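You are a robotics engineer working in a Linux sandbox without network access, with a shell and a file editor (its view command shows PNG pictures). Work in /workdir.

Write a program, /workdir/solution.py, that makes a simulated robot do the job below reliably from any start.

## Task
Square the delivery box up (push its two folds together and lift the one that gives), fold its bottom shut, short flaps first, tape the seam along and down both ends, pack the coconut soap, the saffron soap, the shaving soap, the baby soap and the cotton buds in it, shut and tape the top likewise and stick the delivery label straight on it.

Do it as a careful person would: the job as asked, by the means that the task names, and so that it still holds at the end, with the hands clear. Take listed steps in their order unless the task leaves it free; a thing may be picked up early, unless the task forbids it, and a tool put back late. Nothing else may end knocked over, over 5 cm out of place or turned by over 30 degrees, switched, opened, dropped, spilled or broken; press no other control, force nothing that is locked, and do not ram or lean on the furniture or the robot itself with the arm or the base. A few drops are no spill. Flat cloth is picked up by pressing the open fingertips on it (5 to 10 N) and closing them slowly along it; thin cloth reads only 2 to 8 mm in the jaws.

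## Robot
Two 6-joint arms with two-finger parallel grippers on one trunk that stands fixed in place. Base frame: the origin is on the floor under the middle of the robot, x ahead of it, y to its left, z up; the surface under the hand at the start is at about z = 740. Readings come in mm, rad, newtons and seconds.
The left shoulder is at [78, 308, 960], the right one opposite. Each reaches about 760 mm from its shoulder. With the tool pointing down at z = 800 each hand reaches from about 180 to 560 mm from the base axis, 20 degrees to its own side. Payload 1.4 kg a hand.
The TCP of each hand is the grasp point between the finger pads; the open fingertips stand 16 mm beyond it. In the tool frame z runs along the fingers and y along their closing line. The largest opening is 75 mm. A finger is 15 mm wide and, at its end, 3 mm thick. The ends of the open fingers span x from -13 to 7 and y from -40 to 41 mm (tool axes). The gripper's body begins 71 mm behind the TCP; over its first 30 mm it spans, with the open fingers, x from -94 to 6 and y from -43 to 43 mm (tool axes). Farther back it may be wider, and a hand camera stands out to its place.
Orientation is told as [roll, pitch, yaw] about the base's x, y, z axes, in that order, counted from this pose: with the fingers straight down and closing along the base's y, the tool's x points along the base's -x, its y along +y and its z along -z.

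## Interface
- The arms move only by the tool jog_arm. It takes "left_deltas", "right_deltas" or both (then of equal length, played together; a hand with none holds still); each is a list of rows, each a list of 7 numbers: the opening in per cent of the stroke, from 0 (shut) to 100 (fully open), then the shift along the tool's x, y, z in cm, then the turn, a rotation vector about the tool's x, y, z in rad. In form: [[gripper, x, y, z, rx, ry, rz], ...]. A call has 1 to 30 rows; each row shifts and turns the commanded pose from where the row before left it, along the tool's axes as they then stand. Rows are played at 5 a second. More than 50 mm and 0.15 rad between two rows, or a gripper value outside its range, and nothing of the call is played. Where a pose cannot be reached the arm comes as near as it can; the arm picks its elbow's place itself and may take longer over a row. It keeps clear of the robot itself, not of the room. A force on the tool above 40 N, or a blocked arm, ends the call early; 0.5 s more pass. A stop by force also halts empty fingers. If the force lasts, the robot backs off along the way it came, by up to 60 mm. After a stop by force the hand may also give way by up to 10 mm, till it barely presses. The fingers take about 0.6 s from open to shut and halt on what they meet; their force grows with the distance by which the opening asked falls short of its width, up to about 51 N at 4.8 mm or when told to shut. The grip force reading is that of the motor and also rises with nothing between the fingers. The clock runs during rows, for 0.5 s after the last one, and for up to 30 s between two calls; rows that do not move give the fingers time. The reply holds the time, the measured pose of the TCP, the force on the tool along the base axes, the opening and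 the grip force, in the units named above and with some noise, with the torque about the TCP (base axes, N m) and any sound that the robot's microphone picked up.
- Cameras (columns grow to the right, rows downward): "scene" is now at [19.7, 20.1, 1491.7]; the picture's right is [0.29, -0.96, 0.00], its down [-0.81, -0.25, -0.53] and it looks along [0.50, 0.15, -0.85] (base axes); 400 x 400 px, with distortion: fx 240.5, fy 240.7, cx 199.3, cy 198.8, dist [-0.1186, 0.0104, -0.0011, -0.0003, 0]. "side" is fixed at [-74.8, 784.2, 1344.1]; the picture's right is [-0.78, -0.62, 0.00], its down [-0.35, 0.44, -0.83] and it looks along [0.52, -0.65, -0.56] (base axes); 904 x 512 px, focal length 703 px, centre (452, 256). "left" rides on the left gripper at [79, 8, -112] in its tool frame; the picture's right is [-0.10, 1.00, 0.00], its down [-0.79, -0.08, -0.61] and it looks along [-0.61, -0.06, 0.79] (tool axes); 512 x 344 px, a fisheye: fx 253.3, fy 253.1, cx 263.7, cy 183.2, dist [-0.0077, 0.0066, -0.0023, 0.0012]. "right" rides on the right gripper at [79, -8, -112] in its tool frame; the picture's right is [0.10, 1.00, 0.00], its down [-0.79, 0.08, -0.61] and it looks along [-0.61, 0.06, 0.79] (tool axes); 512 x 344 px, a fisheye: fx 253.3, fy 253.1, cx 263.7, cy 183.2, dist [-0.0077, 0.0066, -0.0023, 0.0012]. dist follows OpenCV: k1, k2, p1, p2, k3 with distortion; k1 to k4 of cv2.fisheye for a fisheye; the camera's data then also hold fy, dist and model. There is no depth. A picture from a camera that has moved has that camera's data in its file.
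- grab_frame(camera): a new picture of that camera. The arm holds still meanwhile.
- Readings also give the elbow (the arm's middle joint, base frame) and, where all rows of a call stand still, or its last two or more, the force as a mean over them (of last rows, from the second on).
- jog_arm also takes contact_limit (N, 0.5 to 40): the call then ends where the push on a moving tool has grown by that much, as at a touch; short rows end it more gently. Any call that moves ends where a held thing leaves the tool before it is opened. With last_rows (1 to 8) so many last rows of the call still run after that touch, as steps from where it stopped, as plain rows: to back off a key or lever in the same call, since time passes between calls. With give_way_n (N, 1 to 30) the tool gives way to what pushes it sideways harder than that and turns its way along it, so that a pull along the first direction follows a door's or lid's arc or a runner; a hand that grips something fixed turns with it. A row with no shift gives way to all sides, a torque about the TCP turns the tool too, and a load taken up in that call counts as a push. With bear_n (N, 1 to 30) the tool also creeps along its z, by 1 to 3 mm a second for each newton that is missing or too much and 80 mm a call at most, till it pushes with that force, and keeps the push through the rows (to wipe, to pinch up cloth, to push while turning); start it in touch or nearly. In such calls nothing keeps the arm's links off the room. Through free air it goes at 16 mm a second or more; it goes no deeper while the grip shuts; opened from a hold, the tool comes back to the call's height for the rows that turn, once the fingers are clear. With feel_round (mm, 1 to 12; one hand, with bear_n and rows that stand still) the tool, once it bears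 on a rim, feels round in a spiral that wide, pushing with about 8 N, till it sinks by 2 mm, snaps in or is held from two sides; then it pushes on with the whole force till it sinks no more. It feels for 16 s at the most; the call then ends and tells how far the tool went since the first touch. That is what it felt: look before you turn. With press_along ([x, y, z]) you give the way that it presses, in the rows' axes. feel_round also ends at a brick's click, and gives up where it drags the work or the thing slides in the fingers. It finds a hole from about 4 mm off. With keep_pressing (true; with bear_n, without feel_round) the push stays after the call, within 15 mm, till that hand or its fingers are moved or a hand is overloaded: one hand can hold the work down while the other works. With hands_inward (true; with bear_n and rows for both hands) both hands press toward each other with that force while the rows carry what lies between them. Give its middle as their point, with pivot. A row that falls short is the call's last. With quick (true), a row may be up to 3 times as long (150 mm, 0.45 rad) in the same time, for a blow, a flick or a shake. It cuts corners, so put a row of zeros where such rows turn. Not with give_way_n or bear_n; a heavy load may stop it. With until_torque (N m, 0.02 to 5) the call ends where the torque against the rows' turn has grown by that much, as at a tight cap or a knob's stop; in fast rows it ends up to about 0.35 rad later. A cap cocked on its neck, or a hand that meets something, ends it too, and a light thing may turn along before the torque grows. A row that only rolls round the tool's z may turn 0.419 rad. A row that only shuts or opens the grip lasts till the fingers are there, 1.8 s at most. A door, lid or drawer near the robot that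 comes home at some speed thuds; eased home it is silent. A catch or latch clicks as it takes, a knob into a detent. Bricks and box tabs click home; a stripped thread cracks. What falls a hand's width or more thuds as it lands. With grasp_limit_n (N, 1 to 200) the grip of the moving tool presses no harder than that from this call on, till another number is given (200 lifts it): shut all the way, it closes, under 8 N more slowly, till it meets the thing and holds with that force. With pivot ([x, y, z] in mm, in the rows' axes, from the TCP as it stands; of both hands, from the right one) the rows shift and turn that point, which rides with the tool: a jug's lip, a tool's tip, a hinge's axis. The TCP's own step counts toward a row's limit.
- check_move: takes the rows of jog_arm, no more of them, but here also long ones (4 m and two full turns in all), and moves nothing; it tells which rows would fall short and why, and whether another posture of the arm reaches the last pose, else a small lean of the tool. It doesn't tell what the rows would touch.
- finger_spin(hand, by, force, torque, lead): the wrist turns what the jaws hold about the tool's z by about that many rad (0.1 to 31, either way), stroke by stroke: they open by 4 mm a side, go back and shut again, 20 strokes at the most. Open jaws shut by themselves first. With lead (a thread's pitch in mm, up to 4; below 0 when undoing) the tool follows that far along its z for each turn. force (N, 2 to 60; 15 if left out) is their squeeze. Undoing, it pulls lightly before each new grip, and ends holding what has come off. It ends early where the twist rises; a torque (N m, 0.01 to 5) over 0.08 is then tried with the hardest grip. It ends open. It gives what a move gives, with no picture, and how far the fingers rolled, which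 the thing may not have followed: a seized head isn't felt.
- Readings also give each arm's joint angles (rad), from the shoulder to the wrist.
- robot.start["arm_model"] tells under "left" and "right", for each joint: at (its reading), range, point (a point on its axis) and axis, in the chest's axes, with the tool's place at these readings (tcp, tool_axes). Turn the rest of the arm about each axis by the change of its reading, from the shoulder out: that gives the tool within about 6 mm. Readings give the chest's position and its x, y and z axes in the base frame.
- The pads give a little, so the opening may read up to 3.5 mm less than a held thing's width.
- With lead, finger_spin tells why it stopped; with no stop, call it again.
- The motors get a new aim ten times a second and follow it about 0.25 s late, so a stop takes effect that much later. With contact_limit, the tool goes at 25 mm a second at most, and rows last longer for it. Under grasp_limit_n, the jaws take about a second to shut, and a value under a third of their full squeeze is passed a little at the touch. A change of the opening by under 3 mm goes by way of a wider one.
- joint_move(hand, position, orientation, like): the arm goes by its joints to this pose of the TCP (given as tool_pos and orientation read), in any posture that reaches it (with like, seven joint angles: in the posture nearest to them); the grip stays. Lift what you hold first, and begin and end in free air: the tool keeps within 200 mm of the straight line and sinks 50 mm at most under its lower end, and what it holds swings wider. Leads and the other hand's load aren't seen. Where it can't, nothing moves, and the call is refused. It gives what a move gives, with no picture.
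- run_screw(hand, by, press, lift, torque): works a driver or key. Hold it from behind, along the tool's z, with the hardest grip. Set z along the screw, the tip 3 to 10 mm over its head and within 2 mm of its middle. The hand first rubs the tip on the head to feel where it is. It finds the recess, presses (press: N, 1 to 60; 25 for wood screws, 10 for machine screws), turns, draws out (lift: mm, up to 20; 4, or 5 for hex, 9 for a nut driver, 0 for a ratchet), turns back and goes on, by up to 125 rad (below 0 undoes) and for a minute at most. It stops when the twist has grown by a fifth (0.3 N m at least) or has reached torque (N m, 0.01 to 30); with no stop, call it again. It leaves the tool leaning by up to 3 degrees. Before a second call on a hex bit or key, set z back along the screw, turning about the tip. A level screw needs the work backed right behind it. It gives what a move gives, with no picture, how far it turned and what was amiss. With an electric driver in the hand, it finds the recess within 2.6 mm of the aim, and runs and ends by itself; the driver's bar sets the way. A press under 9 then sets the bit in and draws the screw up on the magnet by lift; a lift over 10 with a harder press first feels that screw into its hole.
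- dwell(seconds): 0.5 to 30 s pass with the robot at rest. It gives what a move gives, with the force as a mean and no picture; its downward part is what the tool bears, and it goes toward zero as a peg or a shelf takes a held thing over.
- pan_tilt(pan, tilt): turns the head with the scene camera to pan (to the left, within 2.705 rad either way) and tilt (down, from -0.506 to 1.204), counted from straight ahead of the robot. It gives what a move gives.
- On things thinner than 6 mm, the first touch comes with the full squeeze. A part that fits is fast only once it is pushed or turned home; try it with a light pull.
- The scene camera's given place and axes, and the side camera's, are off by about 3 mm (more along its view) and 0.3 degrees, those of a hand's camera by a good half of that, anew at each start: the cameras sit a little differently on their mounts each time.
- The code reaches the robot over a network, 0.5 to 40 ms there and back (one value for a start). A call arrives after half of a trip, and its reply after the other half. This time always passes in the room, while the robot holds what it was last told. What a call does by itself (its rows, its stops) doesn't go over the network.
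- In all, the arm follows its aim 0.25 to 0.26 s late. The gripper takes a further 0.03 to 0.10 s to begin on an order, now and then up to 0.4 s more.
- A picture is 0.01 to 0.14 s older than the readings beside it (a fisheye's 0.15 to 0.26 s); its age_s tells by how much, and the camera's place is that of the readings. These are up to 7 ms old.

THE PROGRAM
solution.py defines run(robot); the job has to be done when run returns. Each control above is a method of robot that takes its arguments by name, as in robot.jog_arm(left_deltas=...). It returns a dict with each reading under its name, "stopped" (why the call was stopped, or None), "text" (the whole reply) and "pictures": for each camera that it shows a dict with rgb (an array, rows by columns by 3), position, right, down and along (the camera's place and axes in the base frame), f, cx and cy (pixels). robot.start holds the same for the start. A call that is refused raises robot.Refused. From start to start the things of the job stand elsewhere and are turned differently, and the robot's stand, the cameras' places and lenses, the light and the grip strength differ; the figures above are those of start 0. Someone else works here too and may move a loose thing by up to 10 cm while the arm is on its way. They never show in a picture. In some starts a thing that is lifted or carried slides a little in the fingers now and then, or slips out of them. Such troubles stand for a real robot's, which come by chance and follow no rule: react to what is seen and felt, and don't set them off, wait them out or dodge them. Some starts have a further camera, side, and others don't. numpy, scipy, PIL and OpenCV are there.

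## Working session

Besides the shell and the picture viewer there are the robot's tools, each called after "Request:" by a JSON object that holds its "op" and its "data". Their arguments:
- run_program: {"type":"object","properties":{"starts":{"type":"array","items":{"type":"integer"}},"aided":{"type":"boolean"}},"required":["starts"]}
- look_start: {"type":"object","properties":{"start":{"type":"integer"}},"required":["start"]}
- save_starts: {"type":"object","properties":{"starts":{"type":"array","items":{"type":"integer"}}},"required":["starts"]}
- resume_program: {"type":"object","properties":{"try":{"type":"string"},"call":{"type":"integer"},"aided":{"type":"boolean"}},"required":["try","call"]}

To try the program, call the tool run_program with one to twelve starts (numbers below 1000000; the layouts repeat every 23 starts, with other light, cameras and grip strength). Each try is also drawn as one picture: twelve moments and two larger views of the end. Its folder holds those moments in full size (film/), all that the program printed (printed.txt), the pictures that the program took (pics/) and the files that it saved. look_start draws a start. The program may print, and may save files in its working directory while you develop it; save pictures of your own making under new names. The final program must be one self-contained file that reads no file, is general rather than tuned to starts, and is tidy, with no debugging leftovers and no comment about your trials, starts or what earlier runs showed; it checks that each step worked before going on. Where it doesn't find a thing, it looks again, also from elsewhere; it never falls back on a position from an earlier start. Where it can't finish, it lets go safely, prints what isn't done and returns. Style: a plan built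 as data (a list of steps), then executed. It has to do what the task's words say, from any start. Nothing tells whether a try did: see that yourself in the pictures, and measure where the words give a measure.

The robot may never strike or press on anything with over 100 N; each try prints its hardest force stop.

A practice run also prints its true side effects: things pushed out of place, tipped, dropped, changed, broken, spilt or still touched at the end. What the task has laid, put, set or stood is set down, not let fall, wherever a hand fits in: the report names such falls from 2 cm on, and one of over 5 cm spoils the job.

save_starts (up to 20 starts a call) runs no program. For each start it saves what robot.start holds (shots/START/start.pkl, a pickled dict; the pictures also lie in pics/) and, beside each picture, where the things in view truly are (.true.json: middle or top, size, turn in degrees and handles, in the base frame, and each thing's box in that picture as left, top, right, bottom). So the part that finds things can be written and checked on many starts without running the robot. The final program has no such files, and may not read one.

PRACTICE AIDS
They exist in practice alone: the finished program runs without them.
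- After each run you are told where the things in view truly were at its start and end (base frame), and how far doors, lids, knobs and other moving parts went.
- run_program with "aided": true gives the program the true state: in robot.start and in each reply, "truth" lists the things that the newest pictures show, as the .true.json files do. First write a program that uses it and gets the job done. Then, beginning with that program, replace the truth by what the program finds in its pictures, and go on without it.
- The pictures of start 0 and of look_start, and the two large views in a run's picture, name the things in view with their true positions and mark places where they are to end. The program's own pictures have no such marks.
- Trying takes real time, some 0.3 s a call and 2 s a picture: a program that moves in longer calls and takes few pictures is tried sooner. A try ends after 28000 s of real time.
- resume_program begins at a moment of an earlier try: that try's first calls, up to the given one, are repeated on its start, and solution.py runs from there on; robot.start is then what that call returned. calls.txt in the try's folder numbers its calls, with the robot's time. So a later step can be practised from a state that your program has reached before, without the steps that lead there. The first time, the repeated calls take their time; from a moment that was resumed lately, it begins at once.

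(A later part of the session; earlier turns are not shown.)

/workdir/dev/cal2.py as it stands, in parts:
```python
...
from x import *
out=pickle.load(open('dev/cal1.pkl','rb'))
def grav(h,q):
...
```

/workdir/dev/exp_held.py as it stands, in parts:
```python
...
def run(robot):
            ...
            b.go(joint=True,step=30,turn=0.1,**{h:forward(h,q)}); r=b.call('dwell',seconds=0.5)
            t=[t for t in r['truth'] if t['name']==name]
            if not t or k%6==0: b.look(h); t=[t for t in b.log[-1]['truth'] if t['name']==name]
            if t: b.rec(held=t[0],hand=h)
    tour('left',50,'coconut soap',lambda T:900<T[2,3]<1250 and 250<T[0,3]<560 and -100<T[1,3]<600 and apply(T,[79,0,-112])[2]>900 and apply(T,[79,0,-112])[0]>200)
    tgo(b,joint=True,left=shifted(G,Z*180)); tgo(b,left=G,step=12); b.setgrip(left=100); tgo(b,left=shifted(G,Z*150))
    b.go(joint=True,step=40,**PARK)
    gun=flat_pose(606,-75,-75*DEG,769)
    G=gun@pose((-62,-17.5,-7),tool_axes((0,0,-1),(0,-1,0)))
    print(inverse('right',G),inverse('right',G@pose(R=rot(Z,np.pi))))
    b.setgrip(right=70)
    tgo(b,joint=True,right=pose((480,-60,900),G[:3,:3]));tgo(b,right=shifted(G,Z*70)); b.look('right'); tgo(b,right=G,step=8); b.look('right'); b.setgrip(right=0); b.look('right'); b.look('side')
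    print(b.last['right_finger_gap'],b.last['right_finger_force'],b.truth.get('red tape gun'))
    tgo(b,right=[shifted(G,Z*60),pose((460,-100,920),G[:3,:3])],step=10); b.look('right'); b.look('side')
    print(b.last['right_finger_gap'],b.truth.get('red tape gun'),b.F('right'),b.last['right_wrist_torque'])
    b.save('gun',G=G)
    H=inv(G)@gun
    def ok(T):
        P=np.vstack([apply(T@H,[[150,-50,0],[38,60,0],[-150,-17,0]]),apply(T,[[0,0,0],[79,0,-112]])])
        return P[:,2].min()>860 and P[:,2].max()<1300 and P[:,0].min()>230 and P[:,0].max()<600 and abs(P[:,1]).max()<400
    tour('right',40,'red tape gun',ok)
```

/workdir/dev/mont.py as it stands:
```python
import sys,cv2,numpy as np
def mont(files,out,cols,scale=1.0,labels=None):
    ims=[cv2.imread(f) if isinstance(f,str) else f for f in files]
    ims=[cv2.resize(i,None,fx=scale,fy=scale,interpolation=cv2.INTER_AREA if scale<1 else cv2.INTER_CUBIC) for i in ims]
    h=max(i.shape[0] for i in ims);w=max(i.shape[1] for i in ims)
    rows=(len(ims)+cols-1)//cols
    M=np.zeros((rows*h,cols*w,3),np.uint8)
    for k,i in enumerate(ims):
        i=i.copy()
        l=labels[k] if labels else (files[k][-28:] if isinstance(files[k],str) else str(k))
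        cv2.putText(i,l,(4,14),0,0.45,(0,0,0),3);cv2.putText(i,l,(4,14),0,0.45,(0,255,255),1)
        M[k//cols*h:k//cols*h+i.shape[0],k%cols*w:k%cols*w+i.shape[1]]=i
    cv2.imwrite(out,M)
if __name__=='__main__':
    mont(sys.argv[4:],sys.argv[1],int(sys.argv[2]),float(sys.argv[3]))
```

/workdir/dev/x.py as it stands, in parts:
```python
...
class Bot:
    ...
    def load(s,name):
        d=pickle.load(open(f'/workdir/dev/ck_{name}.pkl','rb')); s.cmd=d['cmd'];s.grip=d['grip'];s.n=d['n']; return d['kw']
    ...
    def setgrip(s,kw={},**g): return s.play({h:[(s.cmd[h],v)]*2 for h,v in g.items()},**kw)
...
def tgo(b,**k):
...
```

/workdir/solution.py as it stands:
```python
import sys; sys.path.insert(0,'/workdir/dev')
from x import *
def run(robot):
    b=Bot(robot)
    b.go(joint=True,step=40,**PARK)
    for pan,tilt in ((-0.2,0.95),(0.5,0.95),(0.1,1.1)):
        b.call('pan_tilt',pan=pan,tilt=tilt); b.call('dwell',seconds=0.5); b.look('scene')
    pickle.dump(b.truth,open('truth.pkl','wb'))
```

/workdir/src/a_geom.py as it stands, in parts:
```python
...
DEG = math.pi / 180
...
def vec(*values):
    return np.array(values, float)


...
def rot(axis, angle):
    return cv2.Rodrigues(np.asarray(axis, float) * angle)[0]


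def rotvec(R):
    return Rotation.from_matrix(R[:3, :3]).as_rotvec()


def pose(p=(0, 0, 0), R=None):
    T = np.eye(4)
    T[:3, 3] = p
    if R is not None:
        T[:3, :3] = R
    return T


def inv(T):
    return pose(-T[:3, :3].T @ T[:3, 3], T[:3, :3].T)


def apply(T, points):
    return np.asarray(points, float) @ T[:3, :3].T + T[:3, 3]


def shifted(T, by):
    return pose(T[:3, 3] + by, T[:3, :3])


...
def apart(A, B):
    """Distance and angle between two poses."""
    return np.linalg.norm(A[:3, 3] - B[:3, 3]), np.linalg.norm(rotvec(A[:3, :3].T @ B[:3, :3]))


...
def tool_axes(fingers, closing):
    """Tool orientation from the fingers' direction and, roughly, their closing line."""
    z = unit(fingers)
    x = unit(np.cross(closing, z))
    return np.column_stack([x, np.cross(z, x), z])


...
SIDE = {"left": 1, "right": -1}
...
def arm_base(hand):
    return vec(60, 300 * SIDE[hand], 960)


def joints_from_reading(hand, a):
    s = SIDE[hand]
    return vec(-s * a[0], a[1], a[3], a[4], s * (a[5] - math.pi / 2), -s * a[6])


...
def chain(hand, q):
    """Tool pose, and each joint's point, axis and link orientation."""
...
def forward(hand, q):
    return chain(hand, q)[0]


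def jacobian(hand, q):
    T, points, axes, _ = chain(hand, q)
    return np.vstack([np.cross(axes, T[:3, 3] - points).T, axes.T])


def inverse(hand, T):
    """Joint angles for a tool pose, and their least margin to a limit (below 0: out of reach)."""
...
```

```bash
cd /workdir; python3 - <<'E'
s=open('dev/exp_held.py').read()
s=s.replace("pose((-62,-17.5,-7),tool_axes((0,0,-1),(0,-1,0)))","pose((-48,-17.5,0),rot(X,20*DEG)@tool_axes((0,0,-1),(0,-1,0)))@pose((0,0,3))")
s=s.replace("pose((480,-60,900),G[:3,:3]));tgo(b,right=shifted(G,Z*70))","pose((480,-60,900),G[:3,:3]));tgo(b,right=G@pose((0,0,-70)))").replace("b.setgrip(right=70)","b.setgrip(right=60)").replace("[shifted(G,Z*60),","[G@pose((0,0,-70)),")
open('solution.py','w').write(s)
E
```

```text
(no output)
```

Request:
{"op": "run_program", "data": {"starts": [4], "aided": true}}

```text
start 4: the program ran to its end; ended at 557 s after 229 calls; force stops 0; side effects: order gun is still touched; picture: runs/005_start4/film.png
truly, at the start (base frame, mm): delivery box middle [410.0, 200.0, 742.0], turned -90.0 degrees; coconut soap middle [316.0, 441.0, 766.0], turned 145.0 degrees; delivery box inside top [365.0, 200.0, 813.0], turned -90.0 degrees; saffron soap middle [543.0, 493.0, 766.0], turned 148.0 degrees; shaving soap middle [514.0, 339.0, 760.0], turned 90.0 degrees; baby soap middle [582.0, 207.0, 764.0], turned 98.0 degrees; cotton buds middle [578.0, 395.0, 762.0], turned -89.0 degrees; delivery label middle [313.0, -135.0, 815.0], turned -90.0 degrees; delivery box back bottom flap middle [324.0, 60.0, 751.0], turned to 0.0 degrees (shut 90.0, open 0.0); label feeder middle [351.0, -135.0, 777.0], turned -90.0 degrees; delivery box back wall middle [410.0, 60.0, 751.0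], turned to 178.0 degrees (shut 90.0, open 0.0); delivery box front bottom flap middle [324.0, 200.0, 742.0], turned to 0.0 degrees (shut 90.0, open 0.0); delivery box left bottom flap middle [328.0, 230.0, 748.0], turned to 0.0 degrees (shut 90.0, open 0.0); delivery box back top flap middle [496.0, 60.0, 751.0], turned to 0.0 degrees (shut 90.0, open 0.0); delivery box left wall middle [410.0, 230.0, 748.0], turned to 2.0 degrees (shut 90.0, open 0.0); display hook middle [352.0, 542.0, 751.0], turned -87.0 degrees
truly, at the end (base frame, mm): delivery box middle [406.0, 201.0, 742.0], turned -94.0 degrees; coconut soap middle [309.0, 447.0, 766.0], turned 145.0 degrees; delivery box inside top [361.0, 204.0, 813.0], turned -94.0 degrees; saffron soap middle [543.0, 493.0, 766.0], turned 148.0 degrees; shaving soap middle [514.0, 339.0, 760.0], turned 90.0 degrees; baby soap middle [582.0, 207.0, 764.0], turned 98.0 degrees; cotton buds middle [578.0, 395.0, 762.0], turned -89.0 degrees; delivery label middle [313.0, -135.0, 815.0], turned -90.0 degrees; red tape gun middle [381.0, -268.0, 1118.0], turned 135.0 degrees; display hook middle [352.0, 542.0, 751.0], turned -87.0 degrees; display hook middle [352.0, 603.0, 751.0], turned -92.0 degrees; display hook middle [352.0, 659.0, 751.0], turned -88.0 degrees; pink face cloth middle [381.0, -421.0, 760.0], its own corners [[315.0, -353.0, 748.0], [306.0, -480.0, 744.0], [458.0, -497.0, 745.0], [459.0, -319.0, 743.0]], 33% lying open; label feeder middle [351.0, -135.0, 777.0], turned -90.0 degrees; red price ticket middle [465.0, 535.0, 755.0], turned -87.0 degrees; thumb nut middle [465.0, 605.0, 747.0], turned -90.0 degrees
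truly, parts that move: delivery box back bottom flap turns from 90 (shut) to 0 (open) degrees: 0 at the start, 0 to 0 on the way, 0 at the end; delivery box back wall turns from 90 (shut) to 0 (open) degrees: 178 at the start, 178 to 178 on the way, 178 at the end; delivery box front bottom flap turns from 90 (shut) to 0 (open) degrees: 0 at the start, 0 to 0 on the way, 0 at the end; delivery box left bottom flap turns from 90 (shut) to 0 (open) degrees: 0 at the start, 0 to 0 on the way, 0 at the end; delivery box back top flap turns from 90 (shut) to 0 (open) degrees: 0 at the start, 0 to 0.4 on the way, 0.4 at the end; delivery box left wall turns from 90 (shut) to 0 (open) degrees: 2 at the start, 2 to 2 on the way, 2 at the end; delivery box left top flap turns from 90 (shut) to 0 (open) degrees: 0 at the start, 0 to 0 on the way, 0 at the end; delivery box front top flap turns from 90 (shut) to 0 (open) degrees: 0 at the start, 0 to 0 on the way, 0 at the end
29.5 {'name': 'coconut soap', 'centre': [317.0, 443.0, 766.0], 'size': [76.0, 30.0, 52.0], 'yaw': 145.0, 'tilt': 0, 'foot_top_z': [740.0, 792.0]}
(array([ 0.58,  1.23,  0.8 ,  0.78, -0.11, -1.27]), np.float64(0.17240485528917532)) (array([ 0.42,  1.11,  1.05,  0.64, -0.05,  1.72]), np.float64(0.3424638127567796))
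21.8 59.4 {'name': 'red tape gun', 'centre': [600.0, -76.0, 781.0], 'size': [307.0, 125.0, 58.0], 'yaw': -77.0, 'tilt': 20, 'foot_top_z': [722.0, 840.0], 'handles': [[563.0, 11.0, 769.0]]}
21.8 {'name': 'red tape gun', 'centre': [473.0, -140.0, 913.0], 'size': [307.0, 125.0, 58.0], 'yaw': -77.0, 'tilt': 16, 'foot_top_z': [861.0, 965.0], 'handles': [[435.0, -53.0, 904.0]]} [ 3.9  1.9 -3.5] [0.21, 0.09, 0.01]
CK gun 005_start4 137
```

```bash
cd /workdir
cat > dev/cal3.py <<'E'
import sys; sys.path.insert(0,'/workdir/dev')
from x import *
L=pickle.load(open('runs/005_start4/log.pkl','rb'))
def grav(h,q):
    T,P,A,Fr=chain(h,q)
    ms=[(1,1.47,(P[1]+P[2])/2),(2,0.98,(P[2]+P[3])/2),(3,0.47,P[4]),(4,0.4,P[4]+Fr[4]@X*30),(5,0.7,P[4]+Fr[5]@vec(80,0,-12))]
    return np.array([sum(np.cross((c-P[j])/1000,-Z*9.81*m)@A[j] for k,m,c in ms if k>=j) for j in range(6)])
for h in SIDE:
    E=[e for e in L if e.get('hand')==h]
    for e in E:
        l=e['last']; e['M']=pose(l[h+'_tool_pos'],Rotation.from_euler('xyz',l[h+'_orientation']).as_matrix()@np.diag([-1.,1,-1]))
        e['q']=(inverse(h,e['M'])[0]+joints_from_reading(h,l[h+'_joint angles']))/2; e['g']=grav(h,e['q'])
    for a,e in zip([E[0]]+E,E): e['dir']=np.tanh((e['q']-a['q'])/0.03)
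    def res(p):
        o=[]
        for e in E:
            T=forward(h,e['q']+(p[6:12]+p[12:18]*e['g']+p[18:24]*np.tanh(e['g']/0.05)+p[24:30]*e['dir'])*DEG)@inv(forward(h,e['q']))@e['M']
            o.append(apply(T,p[:3])+p[30:33]-e['held']['centre'])
            if h=='right': o.append(apply(T,p[3:6])+p[30:33]-e['held']['handles'][0])
        return np.concatenate(o)
    print(h,len(E))
    base=list(range(6 if h=='right' else 3)); J=[6,7,8,9,10]
    for name,idx in dict(none=[],j=J,jg=J+[13,14,15,16,17],jgb=J+[13,14,15,16,17,19,21,22,23],jgd=J+[13,14,15,16,17,*range(24,30)],jgt=J+[13,14,15,16,17,30,31,32]).items():
        idx=base+idx
        def full(x): p=np.zeros(33);p[idx]=x;return p
        r=least_squares(lambda x:res(full(x)),np.zeros(len(idx)),loss='soft_l1')
        print('  ',name,round(np.sqrt((r.fun**2).mean()),2),r.x)
        if name=='jg': print(np.linalg.norm(r.fun.reshape(len(E),-1,3),axis=2).T.round(1))
    A=np.array([inverse(h,e['cmd'][h])[0]-e['q'] for e in E]); B=np.array([jacobian(h,e['q']).T@np.r_[np.array(e['last'][h+'_wrist_force'])/1000,e['last'][h+'_wrist_torque']] for e in E])
    print('Kp',[np.polyfit(A[:,j],B[:,j],1).round(2).tolist()+[round(np.corrcoef(A[:,j],B[:,j])[0,1],2).item()] for j in range(6)],A.std(0)*1000,A.mean(0)*1000,B.std(0), np.mean([e['last'][h+'_wrist_force'] for e in E],0))
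    print([round(apart(e['cmd'][h],e['M'])[0]) for e in E])
P=[e for e in L if 'cam' in e and 125<e['n']<138]
mont([e['pic']['rgb'][:344,:512,::-1] for e in P],'view/a.jpg',3)
E
python3 dev/cal3.py
```

```text
left 50
   none 5.51 [-0.08 -0.5  -1.94]
   j 4.24 [ 1.25  1.04  1.58 -0.77 -1.88  2.11 -2.59  0.71]
   jg 3.63 [ 2.    0.56  3.64 -0.69 -4.29  1.61 -2.89  0.44  0.25  0.19 -0.23  1.45  6.99]
[[ 2.5  5.1  8.   5.9 15.7  1.5  3.7  6.6  4.   3.5  1.8  1.3  4.1  3.6  2.6  4.   4.1 10.3 10.2  4.2  4.9 11.   2.5  3.9  1.8  1.4  1.6  1.5 10.   7.5  4.   8.2  3.6  3.   8.2  4.5  2.6  6.5  8.1
   6.7  4.3  1.5  1.7 10.8  3.5  6.9 12.3  9.   7.4  6.1]]
   jgb 3.61 [   2.17    0.7     3.34   -0.72  150.46    1.71   -2.95    0.52    0.25    0.16   -0.36    0.33  -65.73 -154.63    0.17    0.21    6.05]
   jgd 3.06 [ 1.91 -0.17  4.71 -0.4  -4.62  1.79 -2.77  0.31  0.28  0.18 -0.3   1.04  6.58  0.45 -0.11 -0.13 -0.27 -0.4   0.91]
   jgt 2.17 [  2.99  -0.07   5.09  -0.04  -1.27  -0.64  -3.03   0.25   0.1    0.26  -0.14   1.08  11.72 -10.71  -0.82   1.97]
Kp [[-21.79, 0.08, -0.32], [-16.35, 0.32, -0.36], [3.51, 0.48, 0.07], [-4.11, 0.15, -0.16], [-3.62, 0.02, -0.25], [-6.22, 0.02, -0.53]] [ 5.57  7.05 10.31 12.37 11.57  5.68] [  0.68  -6.2    0.46 -17.63  -2.77   0.77] [0.38 0.32 0.52 0.32 0.17 0.07] [-0.15  0.42 -1.22]
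[8, 8, 8, 7, 9, 11, 9, 11, 6, 7, 2, 14, 11, 8, 3, 11, 4, 6, 6, 11, 12, 12, 10, 10, 4, 6, 8, 2, 5, 4, 6, 3, 7, 4, 3, 5, 3, 5, 4, 11, 3, 7, 4, 8, 6, 5, 8, 1, 6, 15]
right 40
   none 4.32 [ 45.73 -21.68  -7.18 -45.73   2.12  -7.94]
   j 2.73 [ 45.1  -24.02  -5.82 -47.19  -0.9   -5.91   0.55  -0.77   1.01  -1.42   0.65]
   jg 2.11 [ 45.28 -23.97  -5.22 -46.74  -0.61  -4.93   0.49  -2.13   2.01  -1.67   0.78   0.15  -0.12  -0.     0.26   1.19]
[[ 5.   2.7  4.3  5.1  3.5  1.1  2.1  2.1  0.5  0.8  2.2  3.6  2.9  0.7  1.3  2.6  4.   1.6  2.5  1.1  1.7  1.9  2.9  1.   2.1  2.3  3.8  1.4  5.7  6.6  4.2  5.9  6.3  2.4  4.2 11.6  7.1  3.9  3.1
   2.9]
 [ 1.6  5.6  2.4  3.6  4.5  2.2  1.7  0.8  2.4  1.4  5.5  2.6  1.5  2.4  1.9  4.1  4.4  2.6  2.4  1.2  1.5  1.4  1.2  0.8  1.4  1.8  3.8  5.3  3.2  2.4  2.9  4.   3.3  3.2  3.8  6.1  2.9  3.4  6.6
   6.3]]
   jgb 2.11 [ 45.23 -24.05  -5.24 -46.75  -0.62  -4.99   0.48  11.61   2.06  -0.68   0.81   0.15  -0.13   0.08   0.21 -26.54 -13.72  -1.07   0.01   1.92]
   jgd 2.08 [ 45.78 -24.08  -5.23 -46.28  -0.81  -4.67   0.53  -2.11   1.83  -1.68   0.71   0.15  -0.09  -0.03   0.57  -0.16   0.11   0.02  -0.     0.07   0.22  -0.19]
   jgt 1.54 [ 46.69 -23.63  -2.6  -45.28   0.31  -2.02  -0.19  -0.07  -0.5   -2.09   0.61   0.04   0.07   0.27   0.35   0.8   -9.45   2.13   1.36]
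Kp [[-2.69, -0.06, -0.05], [5.01, 1.47, 0.13], [-10.74, 0.86, -0.4], [-4.51, 0.15, -0.37], [-9.44, -0.03, -0.93], [-7.42, 0.01, -0.95]] [ 5.84 11.29 19.22 35.22 41.41 35.23] [  1.94  -4.58 -32.96 -38.28   3.51   6.98] [0.31 0.44 0.51 0.42 0.42 0.27] [ 0.34 -0.16 -3.88]
[17, 39, 47, 28, 31, 45, 32, 22, 35, 35, 24, 20, 15, 16, 30, 30, 36, 21, 26, 15, 19, 22, 16, 31, 13, 19, 24, 22, 18, 27, 19, 22, 35, 22, 22, 42, 39, 30, 16, 22]
```

View /workdir/view/a.jpg

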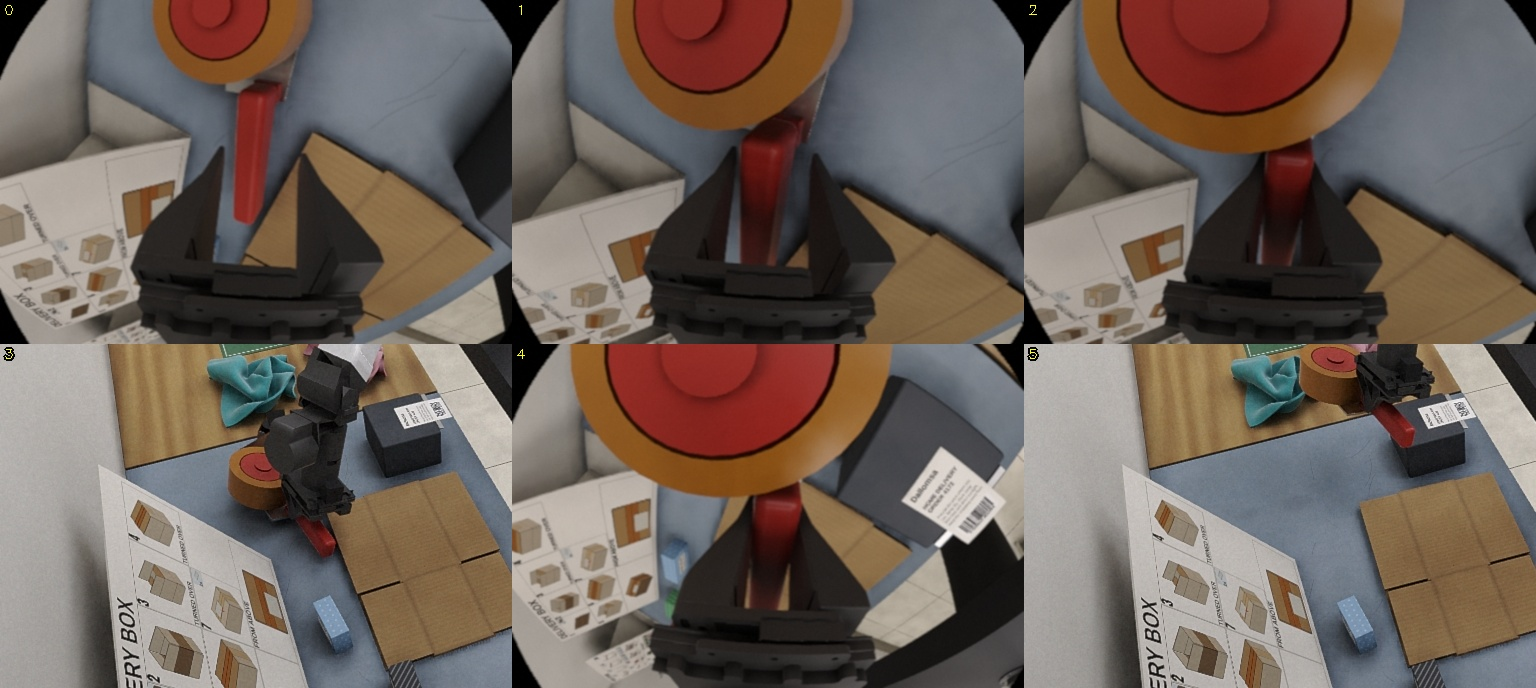

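```bash
cd /workdir; cat > dev/cal4.py <<'E'
import sys; sys.path.insert(0,'/workdir/dev')
from x import *
out=pickle.load(open('dev/cal1.pkl','rb'))
L=pickle.load(open('runs/005_start4/log.pkl','rb'))
def grav(h,q):
    T,P,A,Fr=chain(h,q)
    ms=[(1,1.47,(P[1]+P[2])/2),(2,0.98,(P[2]+P[3])/2),(3,0.47,P[4]),(4,0.4,P[4]+Fr[4]@X*30),(5,0.7,P[4]+Fr[5]@vec(80,0,-12))]
    return np.array([sum(np.cross((c-P[j])/1000,-Z*9.81*m)@A[j] for k,m,c in ms if k>=j) for j in range(6)])
def D(p): return pose(p[:3],rot(p[3:]*DEG,1))
names=[f'{a}{i}' for a in 'T q g s d B k t O'.split() for i in range(6)]
for (run,h),E in out.items():
    H=[e for e in L if e.get('hand')==h] if run[-1]=='4' and h=='left' else []
    for e in H:
        l=e['last']; e['M']=pose(l[h+'_tool_pos'],Rotation.from_euler('xyz',l[h+'_orientation']).as_matrix()@np.diag([-1.,1,-1])); e['q']=inverse(h,e['M'])[0]
    for S in (E,H):
      for a,e in zip(S[:1]+S,S):
        e['dir']=np.tanh((e['q']-a['q'])/0.03); e['g']=grav(h,e['q']); e['tau']=jacobian(h,e['q']).T@np.r_[np.array(e['last'][h+'_wrist_force'])/1000,e['last'][h+'_wrist_torque']]
    E=[e for e in E[1:] if e['sd']<0.5 and e['res']<0.3]
    for e in E: e['W']=np.linalg.inv(np.linalg.cholesky(np.linalg.inv(e['H'])*0.6**2+np.diag([0.5]*6)**2))
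    def model(p,e):
        p=p.reshape(-1,6); B=pose(arm_base(h))
        return B@D(p[5])@inv(B)@forward(h,e['q']+(p[1]+p[2]*e['g']+p[3]*np.tanh(e['g']/0.03)+p[4]*e['dir']+p[6]*(e['q']-[0,.4,1.4,1,0,0])+p[7]*e['tau'])*DEG)@D(p[0])
    def res(p):
        o=[]
        for e in E:
            d=inv(e['P'])@model(p,e)@inv(e['M'])@e['P0']; o.append(e['W']@np.r_[d[:3,3],rotvec(d)*300])
        for e in H: o.append((apply(model(p,e),p[48:51])-e['held']['centre'])/1.0)
        return np.concatenate(o)
    print(run,h,len(E),len(H))
    b='q0 q1 q2 q3 q4 q5 B0 B1 B2'+(' O0 O1 O2' if H else '')
    for extra in ('','T0 T1 T2 T3 T4','B3 B4','g1 g2 g3 g4','s3 s4 s5','d0 d1 d2 d3 d4 d5','k0 k1 k2 k3 k4 k5','T0 T1 T2 g1 g2 g3 g4 s3 s4 s5 d0 d3 d4 d5'):
        idx=[names.index(n) for n in (b+' '+extra).split()]
        def full(x): p=np.zeros(54);p[idx]=x;return p
        r=least_squares(lambda x:np.r_[res(full(x)),x*0.1],np.zeros(len(idx)),loss='soft_l1',max_nfev=15)
        print('  ',extra[:2],round(np.sqrt((r.fun[:6*len(E)]**2).mean()),2),round(np.sqrt((r.fun[6*len(E):-len(idx)]**2).mean()),2) if H else '',r.x)
E
python3 dev/cal4.py
```

```text
004_start4 left 19 50
    2.44 2.64 [  0.2   -0.41   0.32  -3.11  -0.02  -0.3  -11.74  -0.46   0.96   4.25  -0.26   5.02]
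   T0 1.34 2.42 [  0.26  -0.06   0.15  -3.05  -0.09  -0.23 -12.15  -1.18  -0.25   4.07  -1.14   6.93  -0.82   1.04  -3.61  -0.04  -0.67]
   B3 2.01 2.42 [  0.29   0.31   0.52  -3.08  -0.42  -0.25 -10.53  -0.17  -0.09   3.54   0.34   4.74   0.24  -1.12]
   g1 2.28 2.32 [  0.12  -1.14  -0.31  -3.5    0.05  -0.37 -11.07  -0.42   3.2    3.48   0.04   5.8    0.08   0.19   0.43   1.35]
   s3 2.43 2.56 [  0.2   -0.39   0.37  -3.26   0.    -0.29 -11.73  -0.58   1.74   4.29  -0.2    5.22   0.22   0.12   0.34]
   d0 2.37 2.58 [  0.17  -0.35   0.23  -3.11  -0.01  -0.27 -12.43  -0.5    1.1    4.13  -0.05   5.28  -0.12   0.07   0.03  -0.11   0.01  -0.06]
   k0 2.43 2.43 [ 0.22 -0.79  0.88 -3.1   0.06 -0.31 -9.63 -0.83  1.64  3.77 -0.23  5.81  0.24  0.57 -0.16 -0.73 -0.44  0.01]
   T0 2.02 2.25 [  0.13  -0.81  -0.69  -3.33   0.    -0.32 -12.02  -0.83  -0.31   4.57  -0.61   7.58  -1.39   0.87  -3.46   0.06   0.21  -0.12  -0.41   0.06   0.08   0.05  -0.11  -0.01   0.03  -0.03]
004_start4 right 21 0
    1.9  [ -0.33   0.85   0.17  -2.86   0.34  -4.3  -13.14  -0.59   5.78]
   T0 1.69  [-0.27  1.03  0.1  -2.67  0.24 -4.24 -9.61  1.14  1.83  1.32  1.62 -5.77 -0.03 -0.29]
   B3 1.82  [ -0.14   1.43   0.05  -2.73   0.62  -4.02 -12.06  -2.23   4.22   0.13  -0.77]
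   g1 2.11  [ 0.36 -1.38  0.19 -2.19  0.23 -3.67 -5.21 -1.14 -0.59  0.08  0.15 -0.15  0.32]
   s3 1.89  [ -0.36   0.86   0.18  -2.89   0.35  -4.33 -13.27  -0.39   5.96   0.02   0.02   0.11]
   d0 1.88  [ -0.32   0.96  -0.02  -2.77   0.34  -4.3  -13.42  -0.92   5.83  -0.05   0.02   0.02  -0.03  -0.06  -0.01]
   k0 1.81  [ -0.83   0.51   0.59  -2.95   0.35  -4.32 -12.22   0.41   5.44   0.64   0.28   0.31   0.46   0.37  -0.04]
   T0 1.85  [ 0.16 -0.96  0.37 -2.52  0.24 -3.84 -4.4  -0.11 -0.05  1.34  2.25 -2.39  0.07  0.12 -0.07 -0.08  0.    0.07  0.13 -0.03 -0.01 -0.01 -0.02]
004_start8 left 22 0
    1.7  [ 0.2   0.23  0.8   1.29 -0.03 -2.72  7.04  5.71  4.86]
   T0 1.14  [ 0.16  0.25  0.17  2.33 -0.03 -2.77 10.17  3.45 -3.6   1.08  1.45 -5.82  0.11 -0.56]
   B3 1.21  [ 0.11  1.79  0.38  1.39 -0.3  -2.85  6.19  7.45  3.96 -0.38 -1.31]
   g1 1.62  [ 0.11  0.85  0.35  1.65 -0.04 -2.8   5.94  7.16  3.63 -0.02 -0.09  0.49 -1.17]
   s3 1.64  [ 0.17  0.37  0.33  1.35 -0.05 -2.75  6.34  6.42  3.66  0.23 -0.16  0.1 ]
   d0 1.65  [ 0.19  0.55  0.17  1.61 -0.02 -2.73  5.93  6.4   4.3  -0.05  0.06  0.1   0.    0.09  0.02]
   k0 1.51  [ 0.42  0.39 -0.66  2.58 -0.1  -2.66  6.13  5.93 -0.14  0.35  0.45  0.51 -0.07  1.08 -0.  ]
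   T0 1.68  [ 0.87  1.04  0.12  2.05 -0.04 -2.1   1.54  1.31  0.43 -0.    1.44 -1.12 -0.02 -0.2   0.46  0.34  0.24 -0.13  0.02 -0.07 -0.05  0.09  0.  ]
004_start8 right 23 0
    1.64  [  0.05  -0.01   0.33  -2.97  -0.58  -2.54 -14.94  -0.73   2.89]
   T0 1.19  [  0.11   0.34  -0.39  -2.06  -0.65  -2.47 -11.62   1.42  -3.74   1.55  -0.95  -6.78   0.02  -0.49]
   B3 1.37  [ -0.15   1.83  -0.11  -2.95  -0.15  -2.62 -17.29  -0.64   2.51   0.15  -1.57]
   g1 1.67  [  0.02  -1.97  -0.35  -2.77  -0.48  -2.59 -11.27   0.14  -0.73   0.1    0.28   0.11   0.61]
   s3 1.63  [ -0.     0.01   0.13  -2.9   -0.57  -2.6  -15.3   -0.39   2.25   0.12   0.01   0.11]
   d0 1.57  [  0.05   0.19   0.23  -3.09  -0.55  -2.56 -15.66  -0.93   3.78  -0.11   0.04   0.14   0.13  -0.01  -0.06]
   k0 1.52  [ -0.2   -0.98   0.2   -1.88  -0.5   -2.62 -11.26   0.57  -2.99   0.56   0.96   0.35  -0.14   0.22  -0.09]
   T0 1.55  [ 0.39 -1.62  1.   -2.69 -0.58 -2.21 -7.29  0.03 -0.69  1.81 -0.47 -2.9   0.09 -0.    0.33  0.26 -0.01  0.07  0.02 -0.04  0.06  0.04 -0.04]
```

```bash
cd /workdir; cat > dev/cal5.py <<'E'
exec(open('/workdir/dev/cal4.py').read().split("for (run,h)")[0])
h='left'
H=[e for e in L if e.get('hand')==h]
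for e in H:
    l=e['last']; e['M']=pose(l[h+'_tool_pos'],Rotation.from_euler('xyz',l[h+'_orientation']).as_matrix()@np.diag([-1.,1,-1])); e['q']=inverse(h,e['M'])[0]
def model(p,e): return shifted(forward(h,e['q']+p[:6]*DEG),p[6:9])
r=least_squares(lambda p:np.r_[np.concatenate([apply(model(p,e),p[9:])-e['held']['centre'] for e in H]),p*0.1],np.zeros(12),loss='cauchy')
print(r.x)
for e in H:
    print(e['n'],(apply(inv(model(r.x,e)),e['held']['centre'])-r.x[9:]).round(0).astype(int),(e['held']['centre']-apply(model(r.x,e),r.x[9:])).round(0).astype(int),e['q'].round(1),(e['M'][2,:3]).round(1))
E
python3 dev/cal5.py
```

```text
[ -0.14  -0.15   0.42  -2.84   0.65  -0.18 -11.36  -0.56   2.09   2.7   -0.24   3.72]
9 [-6  0 -4] [-1 -7  2] [ 0.  -0.4  1.7  0.8  0.3  1.5] [ 0.1  0.8 -0.5]
11 [-7  0 -3] [ 0 -6  5] [ 0.2 -0.2  2.1  0.2  0.   0.9] [-0.5  0.7 -0.5]
13 [-6 -1 -5] [-5  1  7] [-0.5 -0.6  1.8  0.7  0.9 -0.8] [-0.8 -0.5 -0.2]
15 [-4  1  0] [ 3 -1  3] [-0.8  0.5  1.3  0.7  0.4 -0.3] [-0.7  0.1 -0.7]
17 [-6  1 -6] [-4  0  7] [ 0.9  0.1  1.2  1.  -1.   0.8] [-0.9  0.2 -0.4]
20 [-1  1 -3] [-2  2  0] [-0.4 -0.4  1.9  0.5  0.3 -1.7] [-0.  -0.9 -0.4]
22 [-3  0  0] [ 2  2 -1] [-0.6  0.1  1.5  1.1 -0.5 -1.7] [ 0.5 -0.4 -0.8]
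24 [0 1 1] [ 0  0 -2] [-0.7  0.1  1.2  1.1 -0.2 -1.5] [ 0.1 -0.7 -0.7]
26 [-1 -1  0] [-1 -1  1] [-0.4  0.3  1.6  0.1 -0.2  0.3] [-0.9  0.1 -0.5]
28 [-2 -1 -3] [ 0 -2  2] [ 0.2 -0.2  1.3  1.3  0.4  0.3] [-0.5  0.5 -0.7]
30 [-4  1  1] [ 4  2 -1] [-0.6  0.7  1.1  1.2  0.  -0.7] [-0.1 -0.1 -1. ]
33 [-1  3  1] [ 1  1 -3] [-0.7  0.2  1.3  0.5  0.  -1.7] [ 0.1 -0.9 -0.4]
35 [-1 -1  1] [-1 -1  0] [-0.7  0.2  1.4  0.5 -0.3  0.6] [-0.8  0.4 -0.4]
37 [0 3 1] [ 0  0 -3] [-0.6  0.2  1.3  0.4 -0.6 -1.4] [ 0.1 -1.  -0.3]
39 [-3  0 -1] [2 2 0] [-0.1  0.5  1.3  1.4 -0.2 -0.7] [ 0.2 -0.2 -1. ]
41 [-2  0 -1] [-1  2  0] [-0.2  0.   2.3 -0.7  0.3 -1.6] [ 0.1 -1.  -0.1]
43 [-1  0  0] [0 1 1] [-0.8 -0.2  2.4  0.7  0.9 -1.6] [-0.8 -0.3 -0.6]
46 [-3  1 -4] [-2  2  4] [ 0.4  0.1  1.4  0.7 -0.5  0. ] [-0.8 -0.2 -0.5]
48 [-1 -1  0] [0 1 0] [ 0.4  0.3  1.4  1.2  0.9 -1. ] [-0.8  0.2 -0.6]
50 [-4  1  0] [0 0 4] [-0.3 -0.   1.9 -0.3  0.5  0.1] [-1.   0.1  0. ]
52 [-1 -1  1] [ 0 -1  1] [-0.7  0.1  1.6 -0.   0.3 -0. ] [-1.   0.  -0.1]
54 [ 0  0 -1] [-1 -1  0] [ 0.8 -0.1  2.4 -0.2  0.  -1.1] [-0.4 -0.8 -0.5]
57 [ 1  1 -1] [0 1 0] [-0.5 -0.1  2.3 -0.2 -0.5  0.8] [-0.8  0.5 -0.4]
60 [ 1 -2  1] [ 0 -2 -2] [-0.7  0.2  1.2  0.2  0.3  0.5] [-0.8  0.5 -0.1]
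62 [ 1 -1 -2] [ 0 -2  0] [-0.1 -0.1  1.8  1.3  0.8 -0.8] [-0.6  0.3 -0.7]
64 [ 0  1 -2] [-1 -2  0] [-0.1 -0.1  1.2  1.4  1.2 -1.5] [-0.8 -0.5 -0.3]
66 [-1  0  0] [0 1 1] [-0.3 -0.1  2.  -0.4  0.6 -0.5] [-0.9 -0.4 -0. ]
68 [-1  1  2] [3 0 1] [-0.7  0.4  2.1 -0.7  1.1  1.7] [ 0.3  0.9 -0.1]
70 [ 1 -1  0] [ 1  0 -1] [ 0.6 -0.2  2.   0.5  0.8 -0.4] [-0.8  0.2 -0.5]
73 [0 2 1] [2 1 1] [ 0.5 -0.4  2.3  0.6 -1.1  1.2] [-0.9  0.3 -0.3]
75 [1 0 6] [ 4  1 -4] [-1.   0.3  1.9  0.8  0.5  1.4] [ 0.4  0.3 -0.9]
77 [ 4 -2  3] [-1  0 -5] [-0.1  0.6  1.2  1.2  0.9 -0.7] [-0.6  0.5 -0.6]
79 [3 2 2] [ 1  0 -4] [-0.4  0.2  1.7  0.6 -0.7  0.3] [-0.7 -0.3 -0.6]
81 [3 0 1] [ 0 -3 -1] [ 0.1  0.6  1.2  1.1 -0.2 -1.3] [ 0.1 -0.4 -0.9]
83 [ 3 -3  1] [ 3 -1  3] [ 1.   0.3  2.3  0.8 -1.  -1. ] [ 0.8 -0.2 -0.6]
86 [2 3 3] [-1 -1 -5] [-0.5  0.5  1.5  0.3 -0.7 -0.6] [-0.3 -0.8 -0.5]
88 [ 1 -1  1] [ 0 -2  0] [ 0.4  0.2  1.8  1.2 -0.7 -0.4] [ 0.4 -0.5 -0.8]
90 [ 2 -2  2] [-1  0 -4] [-0.8 -0.3  1.8  1.   0.3  0.3] [-0.5  0.4 -0.8]
92 [ 4 -3  2] [-2 -2 -4] [-0.7  0.2  1.3  1.   0.4 -0.3] [-0.7  0.1 -0.7]
94 [2 0 0] [ 0  0 -2] [ 0.3 -0.3  2.   0.3  0.1 -0.3] [-0.9 -0.2 -0.4]
96 [ 2 -2  0] [-1 -3  1] [ 0.4 -0.5  2.2  0.4 -0.8 -0.5] [-0.5 -0.8 -0.4]
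99 [3 1 2] [ 2 -2 -2] [-0.4  0.2  1.2  0.8  0.7 -1.7] [-0.3 -0.9 -0.4]
102 [1 1 2] [ 2  0 -2] [-0.4 -0.5  2.3  0.8 -0.3  1.3] [-0.4  0.5 -0.8]
105 [2 1 3] [ 0  2 -3] [ 0.4 -0.1  1.5  0.7  0.9 -0.9] [-0.8 -0.4 -0.3]
107 [ 4 -1  2] [ 2 -4 -3] [ 0.4 -0.2  2.3  0.1 -0.1 -0.9] [-0.5 -0.7 -0.6]
109 [1 2 4] [-2  0 -4] [-0.3  0.5  1.5  1.4 -0.6  0.2] [ 0.2 -0.6 -0.8]
111 [3 2 1] [3 3 0] [ 0.6 -0.3  2.1  0.3 -1.   1.7] [-0.3  0.9 -0.3]
115 [ 5 -4  3] [ 1 -7  1] [-0.2  0.2  2.   1.3 -0.7 -1.3] [ 0.6  0.2 -0.7]
117 [4 1 3] [-4 -2 -3] [-0.4  0.3  1.4  0.9 -1.1 -0.5] [-0.1 -0.9 -0.4]
119 [ 6 -1  5] [ 4  2 -6] [-0.6  0.3  1.2  0.5  0.2  0.7] [-0.7  0.6 -0.3]
```

```bash
cd /workdir; cat > dev/cal5.py <<'E'
exec(open('/workdir/dev/cal4.py').read().split("for (run,h)")[0])
names=[f'{a}{i}' for a in 'c q g s d B k t O l'.split() for i in range(6)]
for h in SIDE:
  H=[e for e in L if e.get('hand')==h]
  for e in H:
    l=e['last']; e['M']=pose(l[h+'_tool_pos'],Rotation.from_euler('xyz',l[h+'_orientation']).as_matrix()@np.diag([-1.,1,-1])); e['q']=inverse(h,e['M'])[0]
  c=np.zeros(3)
  for a,e in zip(H[:1]+H,H):
    c=c-np.mean([forward(h,a['q']+u*(e['q']-a['q']))[2,:3] for u in (0,.2,.4,.6,.8,1,1)],0)*(e['last']['t']-a['last']['t'])/100; e['c']=c
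    e['dir']=np.tanh((e['q']-a['q'])/0.03); e['g']=grav(h,e['q']); e['tau']=jacobian(h,e['q']).T@np.r_[np.array(e['last'][h+'_wrist_force'])/1000,e['last'][h+'_wrist_torque']]
    F=-Z*(4 if h=='right' else 1.1); e['l']=jacobian(h,e['q']).T@np.r_[F/1000,np.cross(e['M'][:3,:3]@[0.065,-0.012,0],F)*(h=='right')]
  def model(p,e):
    p=p.reshape(-1,6); B=pose(arm_base(h))
    return B@D(p[5])@inv(B)@forward(h,e['q']+(p[1]+p[2]*(e['g']+e['l'])+p[3]*np.tanh((e['g']+e['l'])/0.05)+p[4]*e['dir']+p[6]*(e['q']-[0,.4,1.4,1,0,0])+p[7]*e['tau'])*DEG)
  def res(p):
    o=[apply(model(p,e),p[48:51]+p[:3]*e['c'])-e['held']['centre'] for e in H]
    if h=='right': o+=[apply(model(p,e),p[51:54]+p[3:6]*e['c'])-e['held']['handles'][0] for e in H]
    return np.concatenate(o)
  b='O0 O1 O2 c0 c2 '+('O3 O4 O5 c3 c5 ' if h=='right' else '')+'q0 q1 q2 q3 q4 B0 B1 B2'
  for extra in ('','B3 B4','g1 g2 g3 g4 g5','s3 s4 s5','d0 d1 d2 d3 d4 d5','k0 k1 k2 k3 k4 k5','t0 t1 t2 t3 t4 t5','g1 g2 g3 g4 s4 s5 d0 d4 d5'):
        idx=[names.index(n) for n in (b+' '+extra).split()]
        def full(x): p=np.zeros(60);p[idx]=x;return p
        r=least_squares(lambda x:np.r_[res(full(x)),x*0.02],np.zeros(len(idx)),max_nfev=15)
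        print('  ',extra[:2],round(np.sqrt((r.fun[:-len(idx)]**2).mean()),2),r.x)
  if h=='right':
    A=np.array([inverse(h,e['cmd'][h])[0]-e['q'] for e in H])
    def f(p):
        F=-Z*p[0]; return np.concatenate([(jacobian(h,e['q']).T@np.r_[F/1000,np.cross(e['M'][:3,:3]@p[1:]/1000,F)]-e['tau'])/[.35,.35,.5,.3,.17,.07] for e in H])
    r=least_squares(f,[4,60,0,0]); print('load',r.x,r.fun.std())
    B=r.fun.reshape(-1,6)*[.35,.35,.5,.3,.17,.07]+np.array([e['tau'] for e in H]); Dd=np.array([e['dir'] for e in H]); Tt=np.array([e['tau'] for e in H])-B
    for j in range(6):
        M=np.column_stack([B[:,j],Dd[:,j],Tt[:,j],np.ones(len(B))]); x=np.linalg.lstsq(M,-A[:,j]*1000,rcond=1e-6)[0]; print(j,x,(M@x+A[:,j]*1000).std().round(1), np.polyfit(Dd[:,j],Tt[:,j],1))
E
python3 dev/cal5.py
```

```text
    1.25 [ -2.43   0.06   1.14   8.41   3.94   0.16   0.29  -0.35  -2.53   0.07 -13.08  -1.58   0.33]
   B3 0.88 [ -2.51  -0.02   1.18   8.65   4.12   0.24   0.5   -0.04  -2.65  -0.09 -11.77  -1.04  -0.55   0.29  -0.72]
   g1 1.08 [ -1.92   0.08   2.69   8.33   3.65   0.15  -0.68  -0.27  -3.1   -0.04 -12.45  -1.33   1.85   0.07   0.07   0.21   0.63   8.94]
   s3 1.21 [ -2.14   0.08   1.35   8.5    3.95   0.17   0.3   -0.3   -2.78   0.09 -13.13  -1.67   1.21   0.19  -0.05   0.95]
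   d0 1.15 [ -2.41   0.03   1.36   8.2    4.06   0.18   0.36  -0.47  -2.43   0.03 -13.81  -1.71   0.41  -0.1    0.    -0.04  -0.13   0.01   0.55]
   k0 1.14 [ -2.31   0.09   1.04   8.32   3.85   0.16   0.06   0.18  -2.71   0.04 -11.18  -1.55   0.5    0.16   0.56  -0.04  -0.02   0.13   0.02]
   t0 1.2 [ -2.33   0.02   0.91   8.21   3.95   0.13   0.12  -0.32  -2.58   0.12 -12.89  -1.5   -0.08   0.11   0.19   0.08  -0.16  -0.57  -0.71]
   g1 1.04 [ -2.01   0.1    2.54   8.19   3.75   0.14  -0.5   -0.37  -3.02  -0.03 -12.98  -1.31   1.53   0.06   0.07   0.2   -0.03   0.16   0.72  -0.06  -0.05   0.46]
    1.01 [ 46.41 -23.63  -6.77   0.55   6.74 -45.64   0.48  -0.16   0.68  -3.74  -0.26   0.39  -0.32  -1.74   0.68 -10.05   2.25   0.7 ]
   B3 0.83 [ 46.32 -23.7   -6.67   0.81   6.62 -45.84  -0.03   0.03   0.94  -3.79  -0.17   0.63  -0.09  -1.84   0.66  -8.68   1.35  -0.24  -0.15  -0.65]
   g1 0.93 [ 46.52 -23.62  -6.31   0.67   6.7  -45.51   0.39   0.34   0.71  -3.69  -0.21  -0.03  -0.66  -2.01   0.66  -9.82   1.99   1.27   0.03   0.07   0.13   0.14   0.19]
   s3 1.01 [ 46.38 -23.62  -6.74   0.6    6.72 -45.67   0.47  -0.14   0.72  -3.76  -0.27   0.39  -0.3   -1.88   0.67 -10.11   2.31   0.76   0.12  -0.02  -0.  ]
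   d0 0.95 [ 46.1  -23.56  -6.88   0.79   6.58 -45.95   0.54  -0.33   0.93  -3.88  -0.25   0.49  -0.46  -1.71   0.69 -10.33   2.05   0.46  -0.1    0.02   0.03  -0.02  -0.01  -0.07]
   k0 0.99 [ 46.35 -23.65  -7.19   0.54   6.74 -45.71   0.35  -0.53   0.66  -3.83  -0.24   0.27  -0.13  -1.75   0.69  -8.83   2.34   0.42   0.07   0.2   -0.     0.01   0.17  -0.1 ]
   t0 1.0 [ 46.38 -23.59  -6.84   0.5    6.8  -45.66   0.5   -0.23   0.62  -3.68  -0.26   0.27  -0.22  -1.86   0.67 -10.08   2.28   0.57  -0.     0.07  -0.06   0.19  -0.13   0.03]
   g1 0.88 [ 46.15 -23.52  -6.26   0.95   6.54 -45.88   0.54   0.28   1.02  -3.79  -0.24   0.33  -1.03  -2.01   0.67 -10.94   1.79   0.97   0.02   0.09   0.13  -0.06   0.06  -0.04  -0.11  -0.1   -0.08]
load [  3.86  79.07 -21.37   1.67] 0.9553157565669598
0 [-0.    0.78  1.73 -1.86] 5.7 [-0.09 -0.06]
1 [ 6.92 -8.57 -2.85 -5.72] 8.1 [0.01 0.04]
2 [ 7.46 -4.59 12.21 25.  ] 17.1 [-0.35  0.03]
3 [ 96.31  -2.9  -20.6    4.99] 12.8 [ 0.05 -0.02]
4 [102.25  -5.48   5.32   1.13] 4.7 [ 0.02 -0.02]
5 [119.82  -3.3   19.5   -1.61] 9.1 [-0.03  0.01]
```

```bash
cd /workdir
cat > /tmp/t.py <<'E'
import sys; sys.path.insert(0,'/workdir/dev')
from x import *
K=vec(80,80,80,10,10,10)
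for run,h,rng in (('004_start4','left',(0,60)),('005_start4','right',(122,165))):
  L=pickle.load(open(f'runs/{run}/log.pkl','rb'))
  for e in L:
    if rng[0]<e['n']<rng[1] and ('cam' in e or 'held' in e):
        l=e['last']; M=pose(l[h+'_tool_pos'],Rotation.from_euler('xyz',l[h+'_orientation']).as_matrix()@np.diag([-1.,1,-1])); q=inverse(h,M)[0]
        tau=jacobian(h,q).T@np.r_[np.array(l[h+'_wrist_force'])/1000,l[h+'_wrist_torque']]
        C=forward(h,q-tau/K)
        print(e['n'],(M[:3,3]-e['cmd'][h][:3,3]).round(0),(C[:3,3]-e['cmd'][h][:3,3]).round(0),(rotvec(C@inv(e['cmd'][h]))*1000).round(0),np.round(l[h+'_wrist_force']))
E
python3 /tmp/t.py | tr -d '.'
```

```text
4 [-0 -1  0] [-3 -7 -3] [-31  20  -3] [0 1 0]
5 [-0 -1  0] [-3 -7 -3] [-31  20  -3] [0 1 0]
8 [3 1 1] [ 5  5 -0] [  9 -11   2] [-0 -1  1]
11 [-0  1  2] [ 8 -9  5] [-49 -35   4] [-1  2 -1]
14 [0 0 1] [8 5 1] [ 27 -29  -7] [-1 -1  0]
17 [1 0 1] [-8 -0 -1] [-11  41  -4] [2 0 1]
20 [-3  3  2] [13 -4  2] [-27 -65  11] [-2  1 -1]
23 [-2  1  3] [4 4 4] [ 16 -24   2] [-1 -1  0]
26 [ 0  1 -0] [-12   0  -2] [ -4  50 -12] [2 1 1]
29 [-0 -2  1] [16 -3  1] [ -8 -69  -3] [-3  0 -0]
32 [ 1 -0 -1] [-20   5  -6] [15 88 -6] [ 3 -0  0]
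35 [ 2 -2 -1] [-7 -0 -4] [10 26  3] [ 1 -0  0]
38 [-0 -2  1] [14  2  2] [ 19 -56   3] [-2 -1  0]
41 [ 3  3 -1] [-9 -1 -5] [-15  52  -3] [2 1 0]
44 [0 0 2] [25  1  8] [   4 -108  -21] [-4 -0 -2]
47 [-1  1  3] [ 4 -2  2] [-11 -27   2] [-1  0  0]
50 [-1 -2 -2] [-15   1  -9] [  9  66 -12] [ 2 -0  1]
53 [ 0 -2  0] [13  2  3] [ 20 -58  -4] [-2 -1  0]
56 [-1 -1  1] [-7  3  0] [ 4 23 -2] [ 1 -1  0]
59 [0 2 1] [18 -4 -2] [-22 -75  -4] [-3  1  0]
129 [-4 -0  0] [52 39 54] [ 158 -275   40] [-9 -5 -2]
131 [-3 -0  2] [63 53 60] [ 198 -310   62] [-12  -7   2]
133 [-1  1  4] [-14 -12 -10] [-50  56 -11] [1 1 2]
134 [-1  1  4] [-14 -12 -10] [-50  56 -11] [1 1 2]
136 [-12   1 -17] [-27 -16 -13] [-64 115 -17] [ 4  2 -4]
137 [-12   1 -17] [-27 -16 -13] [-64 115 -17] [ 4  2 -4]
139 [ -5   2 -16] [-2  6  4] [ 20 -11  10] [ 0 -1 -5]
141 [-12  -6 -37] [-14  -8 -27] [-61 100  -8] [ 2  2 -2]
143 [ -2  -2 -47] [-5  8 -9] [ 0 39 40] [ 3 -0 -4]
146 [ -8   2 -27] [-2  2 -3] [19  5 12] [-1 -1 -3]
148 [-15  -0 -27] [ -8  -5 -10] [-27  44 -13] [ 1  1 -4]
151 [  5   2 -44] [-3  4 -4] [-11  15  25] [ 2  0 -4]
151 [  5   2 -44] [-3  4 -4] [-11  15  25] [ 2  0 -4]
153 [ -4   1 -31] [-3 -1  2] [-1 -6 -1] [ 2 -0 -5]
155 [  1  -4 -21] [1 8 1] [ -8 -10  47] [-1 -2 -4]
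157 [-15  -3 -31] [ -8 -12 -12] [-42  31 -32] [ 2  2 -4]
160 [ -3  -1 -35] [ 0 -3 10] [  6 -38   1] [ 0  0 -6]
163 [-15  -8 -17] [1 9 9] [ 50 -27  11] [-1 -2 -4]
```

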